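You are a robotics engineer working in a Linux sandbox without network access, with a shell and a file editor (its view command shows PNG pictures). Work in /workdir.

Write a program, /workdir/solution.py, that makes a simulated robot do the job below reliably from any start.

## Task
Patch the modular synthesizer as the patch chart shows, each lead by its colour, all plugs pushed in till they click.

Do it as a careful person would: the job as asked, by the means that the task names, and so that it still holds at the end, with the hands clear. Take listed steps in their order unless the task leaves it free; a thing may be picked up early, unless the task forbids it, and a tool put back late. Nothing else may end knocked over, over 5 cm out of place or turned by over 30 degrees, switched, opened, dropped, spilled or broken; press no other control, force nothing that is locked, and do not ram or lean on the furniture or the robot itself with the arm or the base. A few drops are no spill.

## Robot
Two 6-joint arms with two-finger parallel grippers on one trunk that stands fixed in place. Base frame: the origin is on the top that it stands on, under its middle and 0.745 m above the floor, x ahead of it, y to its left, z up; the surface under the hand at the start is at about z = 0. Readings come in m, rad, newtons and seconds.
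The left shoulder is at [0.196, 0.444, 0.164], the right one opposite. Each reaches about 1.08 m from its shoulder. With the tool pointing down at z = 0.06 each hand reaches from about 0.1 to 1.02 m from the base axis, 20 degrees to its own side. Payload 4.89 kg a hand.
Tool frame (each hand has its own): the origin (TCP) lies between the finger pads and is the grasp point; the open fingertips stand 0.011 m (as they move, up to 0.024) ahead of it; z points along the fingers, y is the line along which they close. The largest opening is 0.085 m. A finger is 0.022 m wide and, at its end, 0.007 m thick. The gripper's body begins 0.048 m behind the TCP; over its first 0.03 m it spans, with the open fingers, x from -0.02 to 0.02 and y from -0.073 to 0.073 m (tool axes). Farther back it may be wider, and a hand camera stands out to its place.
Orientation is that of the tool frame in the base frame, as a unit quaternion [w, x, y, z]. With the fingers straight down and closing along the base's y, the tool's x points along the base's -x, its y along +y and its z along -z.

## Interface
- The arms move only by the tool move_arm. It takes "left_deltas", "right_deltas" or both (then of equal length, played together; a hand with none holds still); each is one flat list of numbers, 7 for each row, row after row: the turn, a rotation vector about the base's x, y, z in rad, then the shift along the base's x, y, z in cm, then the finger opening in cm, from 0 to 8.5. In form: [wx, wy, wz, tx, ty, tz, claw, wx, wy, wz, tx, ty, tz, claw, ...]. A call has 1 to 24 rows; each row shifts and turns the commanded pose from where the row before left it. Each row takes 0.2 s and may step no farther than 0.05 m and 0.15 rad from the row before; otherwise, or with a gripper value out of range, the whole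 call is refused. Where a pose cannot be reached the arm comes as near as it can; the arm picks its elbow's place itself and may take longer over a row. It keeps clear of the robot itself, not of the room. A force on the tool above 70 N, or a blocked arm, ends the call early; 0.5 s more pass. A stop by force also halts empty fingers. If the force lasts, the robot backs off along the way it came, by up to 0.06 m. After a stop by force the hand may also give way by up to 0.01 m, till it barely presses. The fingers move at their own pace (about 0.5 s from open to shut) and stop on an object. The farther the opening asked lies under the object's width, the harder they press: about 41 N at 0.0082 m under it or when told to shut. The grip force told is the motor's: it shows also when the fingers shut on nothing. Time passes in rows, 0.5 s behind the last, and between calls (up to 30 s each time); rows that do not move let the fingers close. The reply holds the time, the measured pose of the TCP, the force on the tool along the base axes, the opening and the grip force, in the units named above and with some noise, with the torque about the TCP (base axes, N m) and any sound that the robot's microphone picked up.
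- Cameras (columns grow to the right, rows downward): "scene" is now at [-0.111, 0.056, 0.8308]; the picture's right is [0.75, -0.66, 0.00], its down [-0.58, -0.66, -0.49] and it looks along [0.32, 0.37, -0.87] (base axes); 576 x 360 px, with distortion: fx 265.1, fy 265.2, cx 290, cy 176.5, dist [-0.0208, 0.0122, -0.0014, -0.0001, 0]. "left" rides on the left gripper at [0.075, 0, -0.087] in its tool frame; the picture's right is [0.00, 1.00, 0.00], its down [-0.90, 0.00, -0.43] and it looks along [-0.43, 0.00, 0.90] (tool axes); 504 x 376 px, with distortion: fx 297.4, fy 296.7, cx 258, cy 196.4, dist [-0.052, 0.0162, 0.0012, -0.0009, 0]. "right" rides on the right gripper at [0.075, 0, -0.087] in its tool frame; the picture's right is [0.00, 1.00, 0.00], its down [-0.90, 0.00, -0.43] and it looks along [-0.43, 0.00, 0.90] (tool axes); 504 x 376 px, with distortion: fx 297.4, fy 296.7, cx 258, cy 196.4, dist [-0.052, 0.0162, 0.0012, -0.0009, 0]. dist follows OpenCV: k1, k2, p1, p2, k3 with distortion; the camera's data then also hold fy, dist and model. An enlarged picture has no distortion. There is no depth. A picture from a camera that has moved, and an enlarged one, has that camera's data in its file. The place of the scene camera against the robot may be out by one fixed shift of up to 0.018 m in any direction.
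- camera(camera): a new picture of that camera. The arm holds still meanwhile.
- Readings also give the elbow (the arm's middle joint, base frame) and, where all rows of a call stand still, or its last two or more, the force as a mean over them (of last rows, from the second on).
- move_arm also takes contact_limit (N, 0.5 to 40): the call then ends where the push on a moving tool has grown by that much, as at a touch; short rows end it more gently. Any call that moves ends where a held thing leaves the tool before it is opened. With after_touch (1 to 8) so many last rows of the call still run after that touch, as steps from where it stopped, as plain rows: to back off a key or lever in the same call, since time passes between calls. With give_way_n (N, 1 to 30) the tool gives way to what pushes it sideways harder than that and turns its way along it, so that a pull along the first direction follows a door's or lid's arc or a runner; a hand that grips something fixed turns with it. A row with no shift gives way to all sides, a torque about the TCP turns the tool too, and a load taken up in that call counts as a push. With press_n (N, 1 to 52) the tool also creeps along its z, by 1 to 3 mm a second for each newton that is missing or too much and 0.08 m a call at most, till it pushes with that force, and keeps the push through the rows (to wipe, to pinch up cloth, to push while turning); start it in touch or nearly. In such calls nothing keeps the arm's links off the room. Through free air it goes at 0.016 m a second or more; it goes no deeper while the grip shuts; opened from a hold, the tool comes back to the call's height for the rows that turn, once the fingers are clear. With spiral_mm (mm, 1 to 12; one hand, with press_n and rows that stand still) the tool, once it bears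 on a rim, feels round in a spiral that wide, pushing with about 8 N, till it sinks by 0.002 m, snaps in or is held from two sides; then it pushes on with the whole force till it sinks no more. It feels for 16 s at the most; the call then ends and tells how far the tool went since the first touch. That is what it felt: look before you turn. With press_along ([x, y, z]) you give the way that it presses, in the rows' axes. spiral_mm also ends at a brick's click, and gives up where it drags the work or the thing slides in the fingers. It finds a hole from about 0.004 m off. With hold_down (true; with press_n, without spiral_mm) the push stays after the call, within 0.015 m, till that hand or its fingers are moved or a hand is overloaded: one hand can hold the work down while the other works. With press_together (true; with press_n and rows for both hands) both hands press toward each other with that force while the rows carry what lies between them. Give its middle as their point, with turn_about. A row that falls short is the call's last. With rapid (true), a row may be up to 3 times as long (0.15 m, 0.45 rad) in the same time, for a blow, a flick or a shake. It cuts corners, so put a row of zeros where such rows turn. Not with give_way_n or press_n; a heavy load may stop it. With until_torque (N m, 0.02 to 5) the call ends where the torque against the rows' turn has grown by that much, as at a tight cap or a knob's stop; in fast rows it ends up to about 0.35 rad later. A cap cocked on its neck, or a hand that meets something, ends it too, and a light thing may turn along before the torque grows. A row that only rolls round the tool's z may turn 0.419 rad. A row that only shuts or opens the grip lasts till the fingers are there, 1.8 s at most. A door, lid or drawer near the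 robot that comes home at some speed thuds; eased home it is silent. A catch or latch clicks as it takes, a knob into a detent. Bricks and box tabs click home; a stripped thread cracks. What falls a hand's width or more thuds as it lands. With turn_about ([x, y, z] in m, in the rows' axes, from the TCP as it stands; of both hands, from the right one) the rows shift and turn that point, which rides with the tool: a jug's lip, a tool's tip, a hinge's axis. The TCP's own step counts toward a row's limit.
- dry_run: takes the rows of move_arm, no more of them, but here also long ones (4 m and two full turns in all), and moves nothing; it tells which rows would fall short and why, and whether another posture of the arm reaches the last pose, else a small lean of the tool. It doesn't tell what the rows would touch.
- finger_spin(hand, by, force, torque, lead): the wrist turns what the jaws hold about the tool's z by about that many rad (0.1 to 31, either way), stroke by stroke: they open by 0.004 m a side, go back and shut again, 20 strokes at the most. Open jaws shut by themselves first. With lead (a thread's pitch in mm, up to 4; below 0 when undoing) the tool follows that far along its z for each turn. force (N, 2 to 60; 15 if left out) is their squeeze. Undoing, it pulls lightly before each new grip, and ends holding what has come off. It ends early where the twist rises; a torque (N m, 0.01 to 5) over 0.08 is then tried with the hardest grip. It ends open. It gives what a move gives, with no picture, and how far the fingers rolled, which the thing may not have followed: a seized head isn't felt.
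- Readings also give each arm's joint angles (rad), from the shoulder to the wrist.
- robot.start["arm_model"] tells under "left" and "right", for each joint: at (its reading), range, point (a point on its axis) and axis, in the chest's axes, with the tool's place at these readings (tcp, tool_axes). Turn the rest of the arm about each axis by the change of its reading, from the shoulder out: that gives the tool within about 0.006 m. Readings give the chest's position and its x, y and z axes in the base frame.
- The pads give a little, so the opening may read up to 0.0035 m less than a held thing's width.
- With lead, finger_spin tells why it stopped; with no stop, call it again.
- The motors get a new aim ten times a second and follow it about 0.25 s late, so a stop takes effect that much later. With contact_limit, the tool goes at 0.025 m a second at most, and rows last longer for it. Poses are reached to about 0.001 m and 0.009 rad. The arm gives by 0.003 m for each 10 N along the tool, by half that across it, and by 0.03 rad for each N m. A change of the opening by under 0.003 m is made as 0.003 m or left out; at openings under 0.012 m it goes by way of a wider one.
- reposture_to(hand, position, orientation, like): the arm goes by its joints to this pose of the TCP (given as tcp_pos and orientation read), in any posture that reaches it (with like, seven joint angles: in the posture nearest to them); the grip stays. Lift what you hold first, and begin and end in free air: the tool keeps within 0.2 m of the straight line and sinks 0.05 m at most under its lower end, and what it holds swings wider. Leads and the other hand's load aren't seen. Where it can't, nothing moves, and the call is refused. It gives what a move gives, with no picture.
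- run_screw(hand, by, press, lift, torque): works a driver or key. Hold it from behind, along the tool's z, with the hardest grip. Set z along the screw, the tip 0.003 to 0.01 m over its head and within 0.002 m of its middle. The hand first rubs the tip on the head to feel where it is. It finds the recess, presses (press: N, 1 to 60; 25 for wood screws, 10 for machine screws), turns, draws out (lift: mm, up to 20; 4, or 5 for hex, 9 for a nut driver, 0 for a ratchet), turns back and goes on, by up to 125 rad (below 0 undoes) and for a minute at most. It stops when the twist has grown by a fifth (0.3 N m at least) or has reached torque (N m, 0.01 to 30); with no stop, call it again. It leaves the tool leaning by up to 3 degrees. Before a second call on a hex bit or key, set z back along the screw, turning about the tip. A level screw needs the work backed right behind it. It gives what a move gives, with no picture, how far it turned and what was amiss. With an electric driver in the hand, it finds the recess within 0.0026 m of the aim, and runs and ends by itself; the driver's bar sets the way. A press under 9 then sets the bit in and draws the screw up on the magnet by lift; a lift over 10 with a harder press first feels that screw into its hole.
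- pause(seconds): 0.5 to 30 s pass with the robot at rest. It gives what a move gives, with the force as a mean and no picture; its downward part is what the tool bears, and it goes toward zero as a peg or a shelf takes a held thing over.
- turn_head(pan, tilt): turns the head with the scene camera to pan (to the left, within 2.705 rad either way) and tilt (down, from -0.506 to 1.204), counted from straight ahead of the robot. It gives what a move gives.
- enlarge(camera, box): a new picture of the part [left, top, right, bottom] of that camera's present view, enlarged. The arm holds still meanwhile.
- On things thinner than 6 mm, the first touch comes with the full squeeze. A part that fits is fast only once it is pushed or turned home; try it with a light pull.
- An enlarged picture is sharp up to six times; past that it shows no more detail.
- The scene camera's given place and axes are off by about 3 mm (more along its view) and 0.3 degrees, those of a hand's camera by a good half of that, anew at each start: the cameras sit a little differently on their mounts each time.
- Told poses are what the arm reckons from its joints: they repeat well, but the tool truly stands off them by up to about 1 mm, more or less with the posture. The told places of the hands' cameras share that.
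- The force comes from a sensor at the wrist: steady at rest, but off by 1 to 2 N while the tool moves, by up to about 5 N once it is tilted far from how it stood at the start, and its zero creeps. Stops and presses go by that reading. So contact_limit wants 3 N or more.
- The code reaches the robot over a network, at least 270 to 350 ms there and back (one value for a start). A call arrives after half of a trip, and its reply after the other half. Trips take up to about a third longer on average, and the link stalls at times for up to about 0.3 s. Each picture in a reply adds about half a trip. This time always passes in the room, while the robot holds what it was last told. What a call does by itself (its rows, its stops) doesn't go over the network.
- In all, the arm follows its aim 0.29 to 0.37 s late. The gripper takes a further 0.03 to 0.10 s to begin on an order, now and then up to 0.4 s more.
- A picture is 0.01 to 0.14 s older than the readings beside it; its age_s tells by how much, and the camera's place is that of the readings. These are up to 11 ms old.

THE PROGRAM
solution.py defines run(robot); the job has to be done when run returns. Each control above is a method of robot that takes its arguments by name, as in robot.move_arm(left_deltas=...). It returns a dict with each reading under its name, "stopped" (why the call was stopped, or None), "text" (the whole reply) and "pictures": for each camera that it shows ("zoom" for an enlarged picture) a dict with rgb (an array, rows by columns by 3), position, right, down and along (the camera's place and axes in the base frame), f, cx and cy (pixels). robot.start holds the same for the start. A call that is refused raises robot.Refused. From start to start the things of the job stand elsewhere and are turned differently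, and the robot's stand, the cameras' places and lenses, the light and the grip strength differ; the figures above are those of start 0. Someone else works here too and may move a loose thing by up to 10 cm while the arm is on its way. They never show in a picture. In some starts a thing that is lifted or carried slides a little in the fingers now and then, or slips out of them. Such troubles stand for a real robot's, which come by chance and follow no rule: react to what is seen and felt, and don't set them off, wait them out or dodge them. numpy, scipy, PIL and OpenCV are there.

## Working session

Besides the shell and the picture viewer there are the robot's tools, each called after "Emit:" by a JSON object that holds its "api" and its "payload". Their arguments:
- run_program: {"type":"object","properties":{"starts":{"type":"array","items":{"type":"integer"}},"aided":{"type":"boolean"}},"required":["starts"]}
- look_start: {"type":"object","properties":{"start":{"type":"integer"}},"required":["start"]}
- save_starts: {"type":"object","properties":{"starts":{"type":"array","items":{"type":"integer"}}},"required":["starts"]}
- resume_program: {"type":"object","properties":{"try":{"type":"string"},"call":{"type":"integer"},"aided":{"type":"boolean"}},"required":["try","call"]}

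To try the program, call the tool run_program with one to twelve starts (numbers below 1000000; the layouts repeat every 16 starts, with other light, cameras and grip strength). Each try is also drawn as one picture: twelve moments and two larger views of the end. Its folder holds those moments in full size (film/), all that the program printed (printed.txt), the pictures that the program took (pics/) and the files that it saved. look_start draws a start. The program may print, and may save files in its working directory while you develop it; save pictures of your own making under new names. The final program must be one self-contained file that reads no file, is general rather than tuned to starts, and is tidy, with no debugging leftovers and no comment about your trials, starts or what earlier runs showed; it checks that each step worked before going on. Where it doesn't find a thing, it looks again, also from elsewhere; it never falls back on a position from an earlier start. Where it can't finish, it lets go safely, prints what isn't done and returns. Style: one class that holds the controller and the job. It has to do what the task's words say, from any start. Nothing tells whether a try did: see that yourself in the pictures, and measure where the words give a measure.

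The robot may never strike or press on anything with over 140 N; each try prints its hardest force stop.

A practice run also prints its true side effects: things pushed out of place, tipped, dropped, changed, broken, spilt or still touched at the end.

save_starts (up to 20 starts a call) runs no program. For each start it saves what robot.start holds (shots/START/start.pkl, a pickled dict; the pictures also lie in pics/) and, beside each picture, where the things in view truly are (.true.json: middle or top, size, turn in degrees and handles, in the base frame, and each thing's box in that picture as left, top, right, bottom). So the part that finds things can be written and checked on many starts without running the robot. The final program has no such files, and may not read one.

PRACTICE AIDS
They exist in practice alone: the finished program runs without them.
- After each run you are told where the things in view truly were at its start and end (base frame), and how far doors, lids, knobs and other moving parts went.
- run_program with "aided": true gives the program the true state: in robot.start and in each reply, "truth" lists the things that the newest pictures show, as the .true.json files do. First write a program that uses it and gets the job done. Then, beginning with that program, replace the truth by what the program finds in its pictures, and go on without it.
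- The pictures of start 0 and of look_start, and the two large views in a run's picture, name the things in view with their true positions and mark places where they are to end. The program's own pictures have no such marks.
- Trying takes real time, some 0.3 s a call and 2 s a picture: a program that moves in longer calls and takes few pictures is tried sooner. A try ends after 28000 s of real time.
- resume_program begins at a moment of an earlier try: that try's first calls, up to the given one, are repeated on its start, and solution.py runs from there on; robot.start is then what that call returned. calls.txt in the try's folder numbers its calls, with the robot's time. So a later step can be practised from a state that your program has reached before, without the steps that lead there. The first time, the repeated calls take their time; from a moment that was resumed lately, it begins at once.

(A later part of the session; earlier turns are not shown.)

```bash
cd /workdir && ls && wc -l src/*.py && cat src/a_head.py src/b_ctl.py
```

```text
__pycache__
dev.py
exp1.py
exp2.py
exp3.py
exp4.py
exp5.py
exp6.py
exp7.py
kin.py
lg.sh
lib.py
mk.sh
mont.py
pics
pk.py
runs
shots
solution.py
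src
start0
tmp
  138 src/a_head.py
  331 src/b_ctl.py
  181 src/c_see.py
  149 src/d_plug.py
  473 src/e_job.py
   75 src/z_dev.py
 1347 total
"""Patches a modular synthesizer as its patch chart shows.

The left hand does the work. It picks a plug up from above, the right hand holds
the plug by its pin for a moment, and the left hand takes it again nearly along
its axis, so that it can stand the plug in its jack and push it home.
"""
from contextlib import suppress

import cv2
import numpy as np
from scipy.ndimage import gaussian_filter, map_coordinates
from scipy.optimize import least_squares
from scipy.spatial.transform import Rotation

X, Y, UP = np.eye(3)
HANDS = ("left", "right")

# Arms: link lengths, and the mirror that turns the left arm into the right one.
UPPER_ARM, FOREARM, SIDESTEP, WRIST, TOOL = 0.425, 0.392, 0.134, 0.1, 0.242
MIRROR = {"left": np.array([1.0, -1.0, 1.0]), "right": np.ones(3)}
FINGERTIP = 0.0245      # ahead of the TCP, with the fingers nearly shut
COLUMN, SHOULDER, ARM, ELBOW, LOWER_ARM, WRIST_1, WRIST_2, FLANGE, GRIPPER = range(9)
# The spheres (x, y, z, radius) round the gripper that the robot keeps off its own body.
BULK = np.array([[0, y, z, 0.042] for y in (-0.05, 0.05) for z in (-0.06, -0.03, 0)]
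                + [[0, 0, -0.07, 0.08], [0, 0, -0.12, 0.08], [-0.042, 0, -0.1, 0.08]])
MAST = np.array([[-0.18 * z, 0, z, 0.075] for z in np.arange(0.05, 0.9, 0.05)])
# The right half of the table holds other people's things: boxes (low, high) that the arms stay out of.
KEEP_OUT = np.array([[[0.15, -0.9, -1], [0.8, -0.04, 0.1]], [[0.5, -0.9, -1], [0.8, -0.08, 0.27]]])
BENCH = np.array([[-0.1, -0.1, -1], [0.7, 0.95, 1]])        # where a lead can lie
UNSEEN = np.array([[0.3, -0.1, -1], [0.8, 0.95, 0.28]])     # kept out of till the chart is found
REST = {"left": np.array([0.42, 0.45, 0.45]), "right": np.array([0.42, -0.2, 0.45])}

# Synthesizer, in its own frame: x toward the knobs, y toward the first module.
PANEL_Z, MODULE = 0.055, 0.0762
CASE = np.array([0.085, 0.166, PANEL_Z])
JACKS = np.array([[x, (1.5 - module) * MODULE + y, PANEL_Z] for module in range(4)
                  for x, y in ((-0.003, MODULE / 4), (-0.025, -MODULE / 4), (-0.049, MODULE / 4))])
KNOBS = np.array([[0.038, (3.5 - k) * MODULE / 2, PANEL_Z] for k in range(8)])
MARKS = np.vstack([JACKS, KNOBS])
RING, HOLE, DIAL = 0.0055, 0.0023, 0.013        # radii: of a jack, of its hole, of the line printed round a knob

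# Patch chart: half its footprint and its height. Its face leans away from the robot and
# bears a drawing of the panel, with a legend of the leads' colours below that.
CHART = np.array([0.097, 0.21, 0.265])
CHART_LEAN, DRAWING_SCALE, DRAWING_MIDDLE = np.radians(60), 1.113, np.array([-0.002, 0, 0.164])
LEGEND = np.array([[-0.0904 - 0.02 * row, 0.1617, 0] for row in range(4)])

# Plugs are placed by the middle of the barrel's front face and the way the pin points.
PIN, PIN_RADIUS, BARREL, BARREL_RADIUS, PLUG_BODY = 0.014, 0.00175, 0.024, 0.006, 0.036
BARREL_RIMS = np.array([[0, 0.0049], [0.001, 0.0059], [0.023, 0.0059], [0.024, 0.0049]])    # (behind the front, radius)
SLEEVE_RIMS = np.array([[0.024, 0.0042], [0.036, 0.0027]])
COLOURS = {"red": (1, 14), "yellow": (53, 14), "green": (128, 28), "blue": (222, 18)}     # hue and tolerance, in degrees
# Grips: the angle between tool and plug, the place behind the plug's front, the fingers' overlap.
HALFWAY_GRIP = np.radians(62), 0.016, 0.005
PLUG_GRIP = np.radians(25), 0.019, 0.008
SLEEVE_GRIP = np.radians(25), 0.034, 0.006      # bears on the barrel's back
PROUD = 0.0015                                  # a plug that stands out more is pushed again
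OPEN, NARROW = 0.024, 0.017                     # the fingers' openings round a plug
# A cord runs straight on to TAIL behind a plug's front. The two such points of a lead may be SLACK apart.
TAIL, SLACK = 0.066, 0.175


class Trouble(Exception):
    """A step did not work."""


class NoWay(Trouble):
    """An arm cannot get to a pose; it has not moved."""


def unit(v):
    return v / np.linalg.norm(v, axis=-1, keepdims=True)


def dot(a, b):
    return (a * b).sum(-1)


def turn(rotation_vector):
    return Rotation.from_rotvec(rotation_vector).as_matrix()


def heading(azimuth, elevation=0.0):
    """The unit vector with this azimuth and elevation."""
    azimuth, elevation = np.broadcast_arrays(azimuth, elevation)
    flat = np.cos(elevation)
    return np.stack([np.cos(azimuth) * flat, np.sin(azimuth) * flat, np.sin(elevation)], -1)


def frame(z, x):
    """The rotation with this z axis whose x axis lies nearest to x."""
    z = unit(np.asarray(z, float))
    x = unit(x - z * dot(x, z)[..., None])
    return np.stack([x, np.cross(z, x), z + 0 * x], -1)


def grid(*ranges):
    """Every combination of the given values, as one flat array for each range."""
    return [g.ravel() for g in np.meshgrid(*ranges, indexing="ij")]


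def box_distance(points, low, high):
    d = np.maximum(low - points, points - high)
    return np.linalg.norm(np.maximum(d, 0), axis=-1) + np.minimum(d.max(-1), 0)


def sphere_gap(centres_a, radii_a, centres_b, radii_b):
    """The least gap between two sets of spheres."""
    square = (dot(centres_a, centres_a)[..., :, None] + dot(centres_b, centres_b)[..., None, :]
              - 2 * centres_a @ np.swapaxes(centres_b, -1, -2))
    return (np.sqrt(np.maximum(square, 0)) - radii_a[:, None] - radii_b).min((-1, -2))


def placed(points, place):
    """Points of a thing that stands at place (x, y, yaw), in the base frame."""
    return points @ turn(place[2] * UP).T + [place[0], place[1], 0]


def local(points, place):
    """Points of the base frame as a thing at place (x, y, yaw) has them."""
    return (points - [place[0], place[1], 0]) @ turn(place[2] * UP)


def hold_for(angle, place, overlap):
    """A plug's front and axis in the tool frame, gripped at this angle and place with this overlap."""
    axis = heading(0, np.pi / 2 - angle)
    return np.multiply.outer(FINGERTIP - overlap, UP) + np.asarray(place)[..., None] * axis, axis


def gripping(front, axis, side, hold):
    """The tool pose that has a plug, held so, at this pose, with the hand toward this side of it."""
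    rotation = frame(axis, side) @ np.swapaxes(frame(hold[1], np.cross(Y, hold[1])), -1, -2)
    return front - dot(rotation, hold[0][..., None, :]), rotation


def sample(image, pixels, outside=np.nan):
    return map_coordinates(image, [pixels[..., 1], pixels[..., 0]], order=1, cval=outside)


class Patcher:
    """The controller of both arms, and the job."""

    def __init__(self, robot):
        self.robot = robot
        self.state = dict(robot.start)
        self.random = np.random.default_rng(0)
        chest = np.array(self.state["chest position"])
        model = self.state["arm_model"]
        self.shoulder = {h: chest + model[h]["point"][0] for h in HANDS}
        self.limits = {h: np.delete(model[h]["range"], 2, 0).T for h in HANDS}
        self.claw = {h: min(0.085, self.state[h + "_finger_gap"]) for h in HANDS}
        lens = self.state["pictures"]["left"]
        position, rotation = self.pose("left")
        self.lens = lens
        self.eye = rotation.T @ (lens["position"] - position)
        self.eye_axes = rotation.T @ np.column_stack([lens["right"], lens["down"], lens["along"]])
        self.eye_error = np.zeros(6)
        self.white = np.ones(3)
        self.synth = None
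        self.chart = None
        self.leads = []
        self.seated = {}        # jack: colour
        self.pushed = set()     # jacks whose plugs have had a second push
        self.hold = None        # front and axis of the plug in the left hand, in the tool frame
        self.tether = None      # the point that the cord of that plug is tied to
        self.clicks = 0         # heard so far
        self.setbacks = 0       # with the present lead; the more, the more the choices are varied

    # ------------------------------------------------------------------ kinematics

    def pose(self, hand):
        w, x, y, z = self.state[hand + "_orientation"]
        return np.array(self.state[hand + "_tcp_pos"]), Rotation.from_quat([x, y, z, w]).as_matrix()

    def joints(self, hand):
        return np.delete(self.state[hand + "_joint angles"], 2)

    def inverse(self, hand, position, rotation):
        """Joint angles for tool poses, elbow up; NaN where out of reach."""
        mirror = MIRROR[hand]
        x, z = rotation[..., 0] * mirror, rotation[..., 2] * mirror
        wrist = (position - self.shoulder[hand]) * mirror - TOOL * z
        with np.errstate(invalid="ignore", divide="ignore"):
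            swing = (np.arctan2(wrist[..., 1], wrist[..., 0])
                     - np.arcsin(SIDESTEP / np.hypot(wrist[..., 0], wrist[..., 1])))
            ahead = heading(swing)
            side = np.cross(UP, ahead)
            link = unit(np.cross(z, side))
            far, high = dot(wrist - WRIST * link, ahead), (wrist - WRIST * link)[..., 2]
            bend = np.arccos((far ** 2 + high ** 2 - UPPER_ARM ** 2 - FOREARM ** 2) / (2 * UPPER_ARM * FOREARM))
            lift = np.arctan2(far, high) - np.arctan2(FOREARM * np.sin(bend), UPPER_ARM + FOREARM * np.cos(bend))
            pitch = lift + bend + np.arctan2(link[..., 2], dot(link, ahead))
            pitch = (pitch + 1.35) % (2 * np.pi) - 1.35
            yaw = np.arccos(np.clip(dot(z, side), -1, 1))
            roll = np.arctan2(dot(x, np.cross(link, z)), -dot(x, link))
        return np.stack([swing, lift, bend, pitch, yaw, roll], -1)

    def forward(self, hand, joints):
        """Tool poses for joint angles, and the arm as capsules (ends, radius, number of spheres)."""
        swing, lift, bend, pitch, yaw, roll = np.moveaxis(joints, -1, 0)
        ahead = heading(swing)
        side = np.cross(UP, ahead)
        upper, lower = heading(swing, np.pi / 2 - lift), heading(swing, np.pi / 2 - lift - bend)
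        link = heading(swing, pitch - lift - bend)
        z = np.cos(yaw)[..., None] * side + np.sin(yaw)[..., None] * np.cross(side, link)
        x = np.sin(roll)[..., None] * np.cross(link, z) - np.cos(roll)[..., None] * link
        side, upper, lower, link, z, x = (v * MIRROR[hand] for v in (side, upper, lower, link, z, x))
        root = self.shoulder[hand] + 0 * side
        elbow = root + UPPER_ARM * upper
        knuckle = elbow + FOREARM * lower
        wrist = knuckle + SIDESTEP * side + WRIST * link
        capsules = [(root - 0.14 * UP, root + 0.01 * UP, 0.07, 3),
                    (root + 0.04 * side, root + 0.158 * side, 0.06, 3),
                    (root + 0.138 * side + 0.07 * upper, elbow + 0.138 * side, 0.05, 7),
                    (elbow + 0.027 * side, elbow + 0.147 * side, 0.058, 3),
                    (elbow + 0.007 * side, knuckle + 0.007 * side, 0.04, 9),
                    (knuckle - 0.015 * side, knuckle + 0.127 * side, 0.04, 4),
                    (wrist - 0.112 * link, wrist, 0.04, 4),
                    (wrist - 0.02 * z, wrist + 0.11 * z, 0.04, 5)]
        return wrist + TOOL * z, frame(z, x), capsules

    @staticmethod
    def gripper_spheres(opening):
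        """The gripper as spheres (x, y, z, radius) in its tool frame."""
        half = opening / 2
        spheres = [(0, 0, -0.125, 0.04), (0.08, 0, -0.096, 0.021), (0.055, 0, -0.113, 0.012)]
        for s in (-1, 1):
            spheres += [(0, s * 0.018, -0.068, 0.02), (0, s * 0.025, -0.088, 0.02),
                        (-0.042, s * 0.008, -0.09, 0.016), (-0.042, s * 0.008, -0.108, 0.016)]
            for t in (-1, 1):
                spheres += [(t * 0.0105, s * (half + y), FINGERTIP, 0) for y in (0, 0.007)]
                spheres += [(t * 0.007, s * (half + 0.0035), z, 0.004) for z in (0.019, 0.012, 0.005, -0.003)]
                spheres += [(t * 0.005, s * (half + 0.007), -0.016, 0.009),
                            (t * 0.005, s * (half + 0.023), -0.026, 0.009),
                            (t * 0.008, s * (0.7 * half + 0.009), -0.037, 0.011),
                            (t * 0.008, s * (0.6 * half + 0.036), -0.043, 0.011),
                            (t * 0.008, s * (0.35 * half + 0.048), -0.063, 0.012)]
        return np.array(spheres)

    def body(self, hand, joints, opening=None):
        """Arm and gripper, as it is or empty with this opening, as spheres: their centres, radii and parts."""
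        position, rotation, capsules = self.forward(hand, joints)
        gripper = self.gripper_spheres(max(self.claw[hand], 0.012) if opening is None else opening)
        if hand == "left" and opening is None and self.hold is not None:
            gripper = np.vstack([gripper, np.r_[self.hold[0] + (PIN - 0.003) * self.hold[1], 0.004]])
        centres = np.stack([a + (b - a) * t for a, b, _, n in capsules for t in np.linspace(0, 1, n)], -2)
        centres = np.concatenate([centres, position[..., None, :] + gripper[:, :3] @ np.swapaxes(rotation, -1, -2)], -2)
        counts = [c[3] for c in capsules]
        radii = np.r_[np.repeat([c[2] for c in capsules], counts), gripper[:, 3]]
        return centres, radii, np.repeat(np.arange(9), counts + [len(gripper)])

    def chart_distance(self, points):
        if self.chart is None:
            return box_distance(points, *UNSEEN)
        p = local(points, self.chart)
        return np.maximum(box_distance(p, -CHART, CHART), (p + CHART[0] * X) @ heading(np.pi, np.pi / 2 - CHART_LEAN))

    def jack_distance(self, points, height):
        """How far points are from the seated plugs, taken to be this high."""
        feet = placed(JACKS[list(self.seated)], self.synth)
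        offsets = points[..., None, :] - feet
        offsets[..., 2] = np.maximum(offsets[..., 2] - height, 0)
        return np.linalg.norm(offsets, axis=-1).min(-1, initial=1) - BARREL_RADIUS

    def obstacle_distance(self, points):
        """How far points are from the table and all that stands on it."""
        distances = [points[..., 2], self.chart_distance(points)] + [box_distance(points, *box) for box in KEEP_OUT]
        if self.synth is not None:
            p = local(points, self.synth)
            knobs = np.hypot(p[..., 0] - KNOBS[0, 0], p[..., 1] % (MODULE / 2) - MODULE / 4) - 0.008
            distances += [box_distance(p, -CASE, CASE), self.jack_distance(points, PLUG_BODY - BARREL_RADIUS),
                          np.maximum(knobs, box_distance(p, -CASE, CASE + [0, 0, 0.013]))]
        return np.min(distances, 0)

    def bulk(self, hand, joints):
        position, rotation, _ = self.forward(hand, joints)
        return position[..., None, :] + BULK[:, :3] @ np.swapaxes(rotation, -1, -2), BULK[:, 3]

    def leeway(self, hand, joints, opening=None, partner=None):
        """What is left, in metres, of the room that postures need; below zero they will not do.

        With postures of the other arm given as partner, the two grippers are meant to meet.
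        """
        centres, radii, part = self.body(hand, joints, opening)
        other = HANDS[hand == "left"]
        posture = self.joints(other) if partner is None else partner
        others, other_radii, other_part = self.body(other, posture)

        def own(which):
            return centres[..., which, :], radii[which]

        def foreign(which):
            return others[..., which, :], other_radii[which]

        moving, thick = own(part > SHOULDER)
        clearance = np.select([thick > 0.03, thick > 0], [0.015, 0.002], 0.001)
        low, high = self.limits[hand]
        margins = [(self.obstacle_distance(moving) - thick - clearance).min(-1),
                   sphere_gap(moving, thick, MAST[:, :3], MAST[:, 3]),
                   sphere_gap(*own(part <= ARM), *own(part >= WRIST_1)) - 0.033,
                   sphere_gap(*own(part <= ARM), *self.bulk(hand, joints)),
                   sphere_gap(*own(part == LOWER_ARM), *own(part >= FLANGE)) - 0.015,
                   sphere_gap(*own(part < GRIPPER), others, other_radii) - 0.035,
                   sphere_gap(*own(part < FLANGE), *self.bulk(other, posture)),
                   sphere_gap(*foreign(other_part < FLANGE), *self.bulk(hand, joints)),
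                   0.3 * (np.minimum(joints - low, high - joints).min(-1) - 0.03),
                   0.3 * (np.sin(joints[..., 4]) - 0.25),
                   0.3 * (joints[..., 2] - 0.35)]
        if partner is None:
            margins.append(sphere_gap(*own(part == GRIPPER), others, other_radii) - 0.02)
        return np.nan_to_num(np.min(margins, 0), nan=-1.0)

    # ------------------------------------------------------------------ motion

    def call(self, name, **arguments):
        try:
            reply = getattr(self.robot, name)(**arguments)
        except self.robot.Refused as refusal:
            raise Trouble(f"{name} was refused: {refusal}") from refusal
        if isinstance(reply, dict):
            self.state.update(reply)
            self.clicks += any(line.startswith("heard") and "snap" in line for line in reply["text"].splitlines())
        return reply

    def rows(self, hand, positions, rotations):
        """The rows that lead from where the tool is through these poses."""
        position, rotation = self.pose(hand)
        shifts = np.diff([position, *positions], axis=0)
        chain = Rotation.from_matrix([rotation, *rotations])
        turns = (chain[1:] * chain[:-1].inv()).as_rotvec()
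        return np.column_stack([turns, 100 * shifts, np.full(len(shifts), 100 * self.claw[hand])])

    def allowed(self, hand, path):
        """Whether the robot itself would follow a path in joint space."""
        picks = np.unique(np.linspace(0, len(path) - 1, 25).round().astype(int))[1:]
        rows = self.rows(hand, *self.forward(hand, path[picks])[:2])
        return "every row is in reach" in self.call("dry_run", **{hand + "_deltas": rows.ravel().tolist()})

    def follow(self, hand, positions, rotations, **options):
        """Plays one row for each pose; returns the last reply, early where a call is stopped."""
        rows = self.rows(hand, positions, rotations)
        for first in range(0, len(rows), 24):
            reply = self.call("move_arm", **{hand + "_deltas": rows[first:first + 24].ravel().tolist()}, **options)
            if reply["stopped"]:
                break
        return reply

    def line(self, hand, position, rotation=None, step=0.03, **options):
        """Moves the tool straight to a pose."""
        start, facing = self.pose(hand)
        swing = np.zeros(3) if rotation is None else Rotation.from_matrix(rotation @ facing.T).as_rotvec()
        count = int(max(np.linalg.norm(position - start) / step, np.linalg.norm(swing) / 0.12)) + 1
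        share = np.arange(1, count + 1)[:, None] / count
        return self.follow(hand, start + share * (position - start), turn(share * swing) @ facing, **options)

    def reach(self, hand, position, rotation=None, **options):
        """Moves the tool straight to a pose at which it has to arrive."""
        reply = self.line(hand, position, rotation, **options)
        if reply["stopped"] or np.linalg.norm(self.pose(hand)[0] - position) > 0.004:
            raise Trouble(f"the {hand} hand was held up")

    def shift(self, hand, by, **options):
        return self.line(hand, self.pose(hand)[0] + by, **options)

    def grip(self, hand, opening):
        """Sets the fingers and returns the gap that they reach."""
        self.claw[hand] = opening
        return self.shift(hand, np.zeros(3))[hand + "_finger_gap"]

    @staticmethod
    def joint_path(corners, step):
        legs = [np.linspace(a, b, int(np.abs(b - a).max() / step) + 2)[1:] for a, b in zip(corners, corners[1:])]
        return np.vstack([corners[0], *legs])

    def routes(self, hand, start, goal):
        """Lists of postures to pass between two others, the plainest first."""
        positions, rotations, _ = self.forward(hand, np.array([start, goal]))
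        share = np.linspace(0, 1, 22)[1:-1, None]
        swing = Rotation.from_matrix(rotations[1] @ rotations[0].T).as_rotvec()
        straight = self.inverse(hand, positions[0] + share * np.diff(positions, axis=0), turn(share * swing) @ rotations[0])
        if np.abs(np.diff([start, *straight, goal], axis=0)).max() < 0.3:
            yield straight
        yield []
        for rise in (0.05, 0.1, 0.2):
            raised = self.inverse(hand, positions + rise * UP, rotations)
            yield from (raised[:1], raised[1:], raised)
        share = np.linspace(0, 1, 10)[1:-1, None]
        rotations = self.forward(hand, start + share * (goal - start))[1]
        for k in range(40):
            bulge = np.sin(np.pi * share) * self.random.normal(0, 0.003 * k, 3)
            route = self.inverse(hand, positions[0] + share * np.diff(positions, axis=0) + bulge, rotations)
            if np.abs(np.diff([start, *route, goal], axis=0)).max() < 0.9:
                yield route
        for k in range(300):
            yield [start + (goal - start) * t + self.random.normal(0, 0.1 + 0.003 * k, 6) * [1, 0.6, 0.6, 1, 1, 0.5]
                   for t in ([0.5], [0.3, 0.7])[k % 2]]

    def stretch(self, positions, rotations):
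        """How much of a tethered cord's slack these poses of the left hand take."""
        return np.linalg.norm(positions + rotations @ (self.hold[0] - TAIL * self.hold[1]) - self.tether, axis=-1)

    def plan(self, hand, goal):
        """A path in joint space that keeps clear of everything, and within the cord's reach if tethered."""
        start = self.joints(hand)
        need = min(0.01, self.leeway(hand, np.array([start, goal])).min() - 0.001)
        refusals = 0
        for route in self.routes(hand, start, goal):
            if np.isnan(route).any():
                continue
            path = self.joint_path([start, *route, goal], 0.06)
            if hand == "left" and self.hold is not None and self.tether is not None:
                stretch = self.stretch(*self.forward(hand, path)[:2])
                if stretch.max() > max(SLACK, stretch[0], stretch[-1]) + 0.005:
                    continue
            if self.leeway(hand, path).min() >= need:
                if self.allowed(hand, path):
                    return self.joint_path([start, *route, goal], 0.004)
                refusals += 1
                self.note("refused", self.leeway(hand, goal), goal)
                if refusals == 4:
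                    break
        raise NoWay(f"no free way for the {hand} arm")

    def travel(self, hand, position, rotation, speed=1.0):
        """Takes the tool to a pose by a planned path."""
        goal = self.inverse(hand, position, rotation)
        if self.leeway(hand, goal) < -0.02:
            raise NoWay(f"a pose is out of the {hand} arm's reach")
        path = self.plan(hand, goal)
        positions, rotations, _ = self.forward(hand, path)
        chain = Rotation.from_matrix(rotations)
        effort = np.max([np.linalg.norm(np.diff(positions, axis=0), axis=1) / 0.04,
                         (chain[1:] * chain[:-1].inv()).magnitude() / 0.125,
                         np.abs(np.diff(path, axis=0)).max(1) / 0.14], 0).cumsum() / speed
        marks = np.linspace(0, effort[-1], int(effort[-1]) + 2)[1:]
        rows = np.minimum(np.searchsorted(effort, marks) + 1, len(path) - 1)
        reply = self.follow(hand, positions[rows], rotations[rows])
        if reply["stopped"] or np.linalg.norm(self.pose(hand)[0] - position) > 0.01:
            raise Trouble(f"the {hand} arm did not arrive ({reply['stopped']})")

    def travel_to_best(self, hand, positions, rotations, costs):
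        """Takes the tool to the cheapest of these poses that it can get to, and returns its index."""
        order = [k for k in np.argsort(costs) if np.isfinite(costs[k])]
        for k in order[:3] + order[3::max(len(order) // 5, 1)]:
            try:
                self.travel(hand, positions[k], rotations[k])
                return k
            except NoWay:
                continue
        raise NoWay(f"the {hand} arm finds no pose that will do")

    def rest(self, hand):
        """Takes a hand up and out of the way."""
        if np.linalg.norm(self.pose(hand)[0] - REST[hand]) > 0.01:
            self.travel(hand, REST[hand], frame(-UP, -X if hand == "left" else -Y))

    def back_off(self, hand, by=0.06):
        """Opens the fingers and draws the hand back along its own axis, if there is room."""
        self.grip(hand, OPEN)
        position, rotation = self.pose(hand)
        positions = position - np.outer([0, by], rotation[:, 2])
        here, there = self.leeway(hand, self.inverse(hand, positions, np.array([rotation] * 2)))
        if there > min(here, 0):
            self.line(hand, positions[1], step=0.015)

    def varied(self, costs):
        """Costs with a share of chance in them, so that what has failed is not just repeated."""
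        return costs + self.random.normal(0, 0.08 * min(self.setbacks, 3), len(costs))
```

```bash
cd /workdir && cat src/c_see.py src/d_plug.py
```

```text
    # ------------------------------------------------------------------ pictures

    def look(self, target=None, width=None):
        """A picture of the left hand's camera: all of its view, or this many metres round a target."""
        rows, columns = self.lens["rgb"].shape[:2]
        size = np.array([columns, rows], float)
        middle, half = size / 2, size / 2
        if target is not None:
            position, rotation = self.pose("left")
            x, y, depth = (rotation.T @ (target - position) - self.eye) @ self.eye_axes
            half = half * np.clip(self.lens["f"] * width / depth / columns, 1 / 6, 1)
            middle = np.array([self.lens["cx"], self.lens["cy"]]) + self.lens["f"] * np.array([x, y]) / depth
            middle = np.clip(middle, half, size - half)
        box = np.clip([middle - half, middle + half], 0, size).ravel().tolist()
        return self.call("enlarge", camera="left", box=box)["pictures"]["zoom"]

    def camera(self, view, error=None):
        """Where the camera of a view stood and its axes, with the error of its mount taken out."""
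        error = self.eye_error if error is None else error
        axes = np.column_stack([view["right"], view["down"], view["along"]])
        return view["position"] + axes @ error[:3], axes @ turn(error[3:])

    def project(self, view, points, error=None):
        origin, axes = self.camera(view, error)
        p = (points - origin) @ axes
        return view["f"] * p[..., :2] / np.maximum(p[..., 2:], 1e-3) + [view["cx"], view["cy"]]

    def ray(self, view, pixels):
        origin, axes = self.camera(view)
        return origin, unit((pixels - np.array([view["cx"], view["cy"]])) / view["f"] @ axes[:, :2].T + axes[:, 2])

    def aim(self, target, distance, sight=-UP, turns=np.radians(np.arange(-180, 180, 20))):
        """Takes the camera to this distance from a target, looking about this way, the hand turned by one of these."""
        slant, azimuth, yaw = grid((0, 0.15, 0.3, 0.5), np.radians(np.arange(0, 360, 45)), turns)
        sights = unit(unit(sight) + slant[:, None] * heading(azimuth))
        rotations = frame(sights, -heading(yaw)) @ frame(self.eye_axes @ [0, -0.2, 1], X).T
        positions = target - distance * sights - rotations @ self.eye
        joints = self.inverse("left", positions, rotations)
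        centres, radii, part = self.body("left", joints)
        arm, thick = centres[:, part < WRIST_1] - target, radii[part < WRIST_1]
        nearest = np.clip(dot(arm, sights[:, None]), -distance, 0)[..., None] * sights[:, None]
        in_sight = np.maximum(0.05 - (np.linalg.norm(arm - nearest, axis=-1) - thick).min(1), 0)
        in_cords = np.maximum(0.05 - (self.jack_distance(arm + target, 0.1) - thick).min(1), 0) if self.seated else 0
        costs = np.nan_to_num(5 * slant + np.abs(joints - self.joints("left")).max(1) + 50 * in_sight + 30 * in_cords)
        costs[(self.leeway("left", joints) < 0.008) | ((slant == 0) & (azimuth > 0))] = np.inf
        self.travel_to_best("left", positions, rotations, costs)

    def set_white(self, view):
        """Takes the camera's colour cast from the grey things in a view."""
        rgb = view["rgb"].reshape(-1, 3).astype(float)
        top = rgb.max(1)
        grey = rgb[(top > 60) & (top < 230) & (rgb.min(1) > 0.78 * top)]
        if len(grey) > 1000:
            self.white = np.median(grey / grey.mean(1, keepdims=True), 0)

    def tint(self, view, colour):
        """How surely each pixel of a view has a lead's colour, from 0 to 1."""
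        if colour not in view:
            rgb = np.minimum(view["rgb"] / self.white * self.white.max() / 255, 1)
            rgb = cv2.GaussianBlur(rgb.astype(np.float32), (0, 0), 0.6)
            hue, saturation, value = cv2.split(cv2.cvtColor(rgb, cv2.COLOR_RGB2HSV))
            middle, tolerance = COLOURS[colour]
            saturation *= (np.clip((tolerance - np.abs((hue - middle + 180) % 360 - 180)) / 4, 0, 1)
                           * np.clip((value - 0.05) / 0.05, 0, 1))
            peak = np.minimum(cv2.dilate(saturation, np.ones((7, 7))), 0.8)
            glare = np.sort(rgb, 2)[..., 1] > 0.95
            view[colour] = np.clip((saturation - np.where(glare, 0.14, np.maximum(0.58 * peak, 0.22))) / 0.12, 0, 1)
        return view[colour]

    # ------------------------------------------------------------------ the synthesizer and its chart

    @staticmethod
    def drawn(points):
        """Where the chart's drawing has points of the panel, in the chart's frame."""
        return DRAWING_MIDDLE + DRAWING_SCALE * (points[:, :1] * heading(0, CHART_LEAN) + points[:, 1:2] * Y)

    def match_modules(self, view, on_chart):
        """Finds the light and dark modules, on the panel or in the chart's drawing: the score and the place."""
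        def pattern(cell):
            u, v = grid(np.arange(-0.08 + cell / 2, 0.08, cell), np.arange(-0.17 + cell / 2, 0.17, cell))
            points = np.column_stack([u, v, np.full(len(u), PANEL_Z)])
            shade = np.where(np.floor(v / MODULE) % 2 == 1, 1.0, 0.2)
            shade[np.linalg.norm(points[:, None] - KNOBS, axis=-1).min(1) < 0.008] = 0.2
            shade[(np.abs(v) > 2 * MODULE) | (np.abs(u) > 0.074)] = 1.0 if on_chart else 0.3
            return self.drawn(points) if on_chart else points, unit(shade - shade.mean())

        def scores(points, shade, middles, yaw):
            seen = sample(grey, self.project(view, placed(points, (0, 0, yaw)) + middles[:, None] * [1, 1, 0]))
            inside = np.isfinite(seen)
            seen = np.nan_to_num(seen - np.nansum(seen, 1, keepdims=True) / np.maximum(inside.sum(1, keepdims=True), 1))
            return seen @ shade / (np.linalg.norm(seen, axis=1) + 1.0)

        grey = gaussian_filter(view["rgb"].mean(2), 1.5)
        rows, columns = grey.shape
        origin, rays = self.ray(view, np.column_stack(grid(np.arange(0.15 * columns, 0.85 * columns, 8),
                                                           np.arange(0.1 * rows, 0.85 * rows, 8))))
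        rays = rays[rays[:, 2] < -0.3]
        middles = origin + rays * ((DRAWING_MIDDLE[2] if on_chart else PANEL_Z) - origin[2]) / rays[:, 2:]
        yaws = np.radians(np.arange(-48, 49, 8))
        for cell, step in ((0.0132, 0.003), (0.004, 0.0007), (0.003, 0)):
            table = np.array([scores(*pattern(cell), middles, yaw) for yaw in yaws])
            best_yaw, best = np.unravel_index(table.argmax(), table.shape)
            place = np.r_[middles[best, :2], yaws[best_yaw]]
            offsets = step * np.arange(-4, 5)
            middles, yaws = middles[best] + np.column_stack(grid(offsets, offsets, [0])), place[2] + 8 * offsets
        return table.max(), place

    def read_chart(self, view, place):
        """The chart's leads in the legend's order, each as its colour and two jacks; None if unclear."""
        offsets = np.arange(-0.004, 0.0041, 0.001)
        shifts = np.column_stack(grid(offsets, offsets, [0]))
        disc = np.vstack([r * heading(np.linspace(0, 2 * np.pi, 8, endpoint=False)) for r in (0.001, 0.002)])

        def cover(spots, colour):
            points = (spots[:, None, None] + shifts[:, None] + disc).reshape(-1, 3)
            seen = sample(self.tint(view, colour), self.project(view, placed(self.drawn(points), place)), 0)
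            return seen.reshape(len(spots), len(shifts), -1).mean(-1)

        dots = np.array([cover(JACKS, colour) for colour in COLOURS])
        dots = dots[..., dots.max(0).sum(0).argmax()]
        dots = dots > np.maximum(0.4 * dots.max(1, keepdims=True), 0.2)
        rows = np.array([cover(LEGEND, colour).mean(1) for colour in COLOURS])
        order = rows.argmax(0)
        if (dots.sum(1) != 2).any() or dots.sum(0).max() > 1 or len(set(order)) < len(COLOURS) or rows.max(0).min() < 0.4:
            return None
        return [(list(COLOURS)[k], np.flatnonzero(dots[k]).tolist()) for k in order]

    def find_marks(self, view, place, marks, reach=0.016):
        """The pixels of those of these jacks and knobs that a view shows within reach of where they are expected."""
        def round_about(radius):
            return sample(grey, self.project(view, centres[:, None] + radius * circle))

        def contrast(difference):
            return np.tanh(np.nan_to_num(difference)).mean(1)

        grey = gaussian_filter(view["rgb"].mean(2), 0.7)
        circle = heading(np.linspace(0, 2 * np.pi, 32, endpoint=False))
        found = {}
        for mark, centre in zip(marks, placed(MARKS[marks], place)):
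            if np.isnan(sample(grey, self.project(view, centre + 0.008 * circle))).any():
                continue
            band = np.clip(1.2 * np.linalg.norm(centre - view["position"]) / view["f"], 0.0004, 0.001)
            for offsets in (np.arange(-reach, reach, 0.0005), np.linspace(-0.0005, 0.0005, 15)):
                centres = centre + np.column_stack(grid(offsets, offsets, [0]))
                if mark < len(JACKS):
                    scores = sum(np.abs(contrast((round_about(r - band) - round_about(r + band)) / 40)) for r in (RING, HOLE))
                else:
                    ground = round_about(DIAL - 2 * band) + round_about(DIAL + 2 * band)
                    scores = 2 * np.abs(contrast((2 * round_about(DIAL) - ground) / 20))
                best = scores.argmax()
                centre = centres[best]
            if scores[best] > 0.9:
                found[mark] = self.project(view, centre)
        return found

    def fit_panel(self, views, place, calibrate=False):
        """Fits the synthesizer's place to its marks and, if asked, the camera's mount too. None if too few agree."""
        free = [mark for mark in range(len(MARKS)) if mark not in self.seated]
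        seen = [(view, marks) for view in views if (marks := self.find_marks(view, place, free))]

        def misses(p):
            error = p[3:] if calibrate else None
            return np.vstack([(self.project(view, placed(MARKS[list(marks)], p), error) - list(marks.values()))
                              * np.linalg.norm(view["position"] - [p[0], p[1], PANEL_Z]) / view["f"]
                              for view, marks in seen])

        def residuals(p):
            return np.r_[misses(p).ravel() / 0.0003, p[3:] / np.repeat([0.001, 0.002], 3)[:len(p) - 3]]

        if sum(len(marks) for _, marks in seen) < 3:
            return None
        start = np.r_[place, self.eye_error] if calibrate else place
        fit = least_squares(residuals, start, loss="soft_l1", x_scale=1e-3).x
        good = np.linalg.norm(misses(fit), axis=1) < 0.001
        self.note("panel", fit * 1000, good.sum(), len(good), np.median(np.abs(misses(fit))) * 1000)
        if good.sum() < max(3, 0.55 * len(good)):
            return None
        if calibrate:
            self.eye_error = fit[3:]
        return fit[:3]

    # ------------------------------------------------------------------ seeing plugs

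    def plug_score(self, views, colour, fronts, axes):
        """How well plugs at these poses fit the coloured shapes in the views; 1 is perfect."""
        inside = [(s, w) for s in (2, 7, 12, 17, 22) for w in (-4.3, 0, 4.3)] + [(s, 0) for s in (27, 30, 33)]
        outside = [(s, w) for s in (2, 12, 22) for w in (-8, 8)] + [(s, w) for s in (30, 35) for w in (-5.5, 5.5)]
        outside += [(s, w) for s in (-5, -9) for w in (-3, 0, 3)]
        back, aside = 0.001 * np.array(inside + outside).T[..., None]
        weights = np.r_[np.full(len(inside), 1 / len(inside)), np.full(len(outside), -1 / len(outside))]
        total = 0
        for view in views:
            across = unit(np.cross(axes, fronts - view["position"]))
            points = fronts[:, None] - back * axes[:, None] + aside * across[:, None]
            total += sample(self.tint(view, colour), self.project(view, points), 0) @ weights
        return total / len(views)

    def outline(self, view, front, axis):
        """Points on a plug's outline in a view, and the outward directions there in the picture."""
        sight = unit(front - BARREL / 2 * axis - view["position"])
        across = unit(np.cross(axis, sight))
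        ends = self.project(view, np.array([front - BARREL * axis, front, front + 0.005 * across]))
        forward = unit(ends[1] - ends[0])
        sideways = unit(ends[2] - ends[1] - forward * dot(ends[2] - ends[1], forward))
        circle = heading(np.linspace(0, 2 * np.pi, 96, endpoint=False))[:, :2] @ [across, np.cross(axis, across)]
        rims = np.vstack([front - s * axis + r * circle for s, r in BARREL_RIMS])
        angles = np.radians([25, 35, 45, 55, 65, 75, 108, 116, 124] + [5, 15] * int(dot(axis, sight) > 0))
        angles = np.r_[angles, -angles][:, None]
        normals = np.cos(angles) * forward + np.sin(angles) * sideways
        points = rims[(normals @ self.project(view, rims).T).argmax(1)]
        sides = [(s, BARREL_RADIUS) for s in np.arange(0.002, 0.0225, 0.002)]
        sides += [(s, np.interp(s, *SLEEVE_RIMS.T)) for s in (0.03, 0.0315, 0.033, 0.0345)]
        return (np.vstack([points] + [front - s * axis + sign * r * across for s, r in sides for sign in (1, -1)]),
                np.vstack([normals] + [sideways, -sideways] * len(sides)))

    def find_edges(self, view, colour, points, normals, reach):
        """Where the colour ends near outline points: the pixels, and which of them were found."""
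        scale = view["f"] / np.linalg.norm(points[0] - view["position"])
        offsets = np.linspace(-1, 1, 41) * max(reach * scale, 2.5)
        pixels = self.project(view, points)
        lines = pixels[:, None] + offsets[:, None] * normals[:, None]
        step, tint = 0.7 * normals[:, None], self.tint(view, colour)
        channels = gaussian_filter(view["rgb"].astype(float), (0.8, 0.8, 0)).transpose(2, 0, 1)
        fall = np.nan_to_num(np.linalg.norm([sample(c, lines - step) - sample(c, lines + step) for c in channels], axis=0))
        fall *= (sample(tint, lines - 4 * step, 0) > 0.3) & (sample(tint, lines + 4 * step, 1) < 0.7)
        peak = fall.max(1, keepdims=True)
        weight = np.maximum(fall - 0.7 * peak, 0) * (np.abs(offsets - offsets[fall.argmax(1), None]) < 2) + 1e-9
        found = (peak[:, 0] > 3) & (np.abs(fall.argmax(1) - 20) < 20)
        return pixels + (weight @ offsets / weight.sum(1))[:, None] * normals, found

    def fit_plug(self, views, colour, front, axis, shifts, turns):
        """Refines a plug's pose; shifts and turns hold, as rows, how far it may well be off. Gives the score too."""
        def moved(p):
            middle = front - BARREL / 2 * axis + p[..., :3] @ shifts
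            pointing = turn(p[..., 3:] @ turns) @ axis
            return middle + BARREL / 2 * pointing, pointing

        best = np.zeros(6)
        for spread in (1.2, 0.8, 0.5, 0.3, 0.2, 0.1):
            tries = np.vstack([best, best + spread * self.random.normal(size=(500, 6))])
            best = tries[(self.plug_score(views, colour, *moved(tries)) - 0.008 * dot(tries, tries)).argmax()]
        for reach in (0.002, 0.001, 0.0006):
            here, pointing = moved(best)
            matches = []
            for view in views:
                points, normals = self.outline(view, here, pointing)
                edges, found = self.find_edges(view, colour, points, normals, reach)
                body = (points[found] - here) @ turn(best[3:] @ turns)
                noise = 0.4 + 0.00015 * view["f"] / np.linalg.norm(here - view["position"])
                matches.append((view, body, normals[found] / noise, edges[found]))

            def residuals(p):
                origin, rotation = moved(p)[0], turn(p[3:] @ turns)
                return np.concatenate([dot(self.project(view, origin + body @ rotation.T) - edges, normals)
                                       for view, body, normals, edges in matches] + [p])

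            best = least_squares(residuals, best, loss="soft_l1").x
        front, axis = moved(best)
        return self.plug_score(views, colour, front[None], axis[None])[0], front, axis

    def support(self, points):
        """The height of what lies under points: the panel or the table."""
        return PANEL_Z * (np.abs(local(points, self.synth))[..., :2] < CASE[:2]).all(-1)

    def spot_plugs(self, views, colour):
        """The loose plugs of a colour in the first view, placed with the help of the others; the likeliest first."""
        view, stereo = views[0], len(views) > 1
        mask = cv2.morphologyEx((self.tint(view, colour) > 0.5).astype(np.uint8), cv2.MORPH_CLOSE, np.ones((2, 2)))
        scale = view["f"] / view["position"][2]
        for jack in (j for j, c in self.seated.items() if c == colour):
            foot, top = self.project(view, placed(JACKS[jack] + [0 * UP, 0.028 * UP], self.synth))
            if np.abs([foot, top]).max() < 1e4:
                cv2.line(mask, foot.astype(int).tolist(), top.astype(int).tolist(), 0, int(0.02 * scale) + 1)
        thickness = cv2.GaussianBlur(cv2.distanceTransform(mask, cv2.DIST_L2, 5), (0, 0), 0.002 * scale)
        found = []
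        for _ in range(30):
            row, column = np.unravel_index(thickness.argmax(), thickness.shape)
            radius = thickness[row, column]
            if radius < 0.0024 * scale:
                break
            cv2.circle(thickness, (int(column), int(row)), int(max(3.5 * radius, 0.016 * scale)), 0, -1)
            origin, ray = self.ray(view, np.array([column, row]))
            heights = BARREL_RADIUS + np.arange(0.15, -0.001, -0.005)
            middles = origin + ray * (heights[:, None] - origin[2]) / min(ray[2], -0.1)
            aloft = heights - BARREL_RADIUS - self.support(middles)
            possible = np.logical_and.accumulate((self.chart_distance(middles) > 0) & (aloft > -0.001))
            possible &= (box_distance(middles, *BENCH) < 0) & (stereo | (aloft < 0.001))
            if not possible.any():
                continue
            tilts = np.radians([0, -25, 25, -50, -75] if stereo else [0])
            k, azimuth, tilt, slide = grid(np.flatnonzero(possible), np.radians(np.arange(0, 360, 12)), tilts,
                                           (-0.004, 0, 0.004))
            axes = heading(azimuth, tilt)
            fronts = middles[k] + (BARREL / 2 + slide[:, None]) * axes
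            scores = self.plug_score(views, colour, fronts, axes)
            best = (scores - 0.5 * aloft[k] - 0.05 * np.abs(tilt)).argmax()
            if scores[best] > 0.5:
                found.append((scores[best], fronts[best], axes[best]))
        found.sort(key=lambda plug: -plug[0])
        middles = [front - BARREL / 2 * axis for _, front, axis in found]
        return [plug for k, plug in enumerate(found) if all(np.linalg.norm(middles[k] - m) > 0.024 for m in middles[:k])]

    def front_edge(self, view, colour, front, axis):
        """How far a plug's front lies ahead of where it is expected, along its axis, and how clearly it shows."""
        points, normals = self.outline(view, front, axis)
        forward = unit(np.diff(self.project(view, np.array([front, front + PIN * axis])), axis=0)[0])
        arc = normals @ forward > 0.45
        slides = np.arange(-0.014, 0.014, 0.0001)
        pixels = self.project(view, points[arc] + slides[:, None, None] * axis)
        millimetre = 0.001 * view["f"] / np.linalg.norm(front - view["position"]) * normals[arc]
        tint = self.tint(view, colour)
        inside, outside = (np.mean([sample(tint, pixels + d * millimetre, 0) for d in steps], 0)
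                           for steps in ((-0.15, -0.4, -1, -2.5), (0.15, 0.4, 1)))
        clearness = (inside - outside).mean(1)
        return slides[clearness.argmax()], clearness.max()

    def check_hold(self, colour):
        """Looks whether the plug in the left hand has slid along itself; notes it and returns how far."""
        position, rotation = self.pose("left")
        front, axis = position + rotation @ self.hold[0], rotation @ self.hold[1]
        view = self.look(front - 0.008 * axis, 0.085)
        slide, clearness = self.front_edge(view, colour, front, axis)
        self.note("held", slide * 1000, float(clearness), self.true_hold(colour))
        self.keep(view, colour)
        if clearness < 0.3 or not self.holds("left", BARREL_RADIUS):
            raise Trouble(f"the {colour} plug is not in the fingers as it should be")
        if abs(slide) > 0.0012:
            self.hold = self.hold[0] + slide * self.hold[1], self.hold[1]
        return abs(slide)
```

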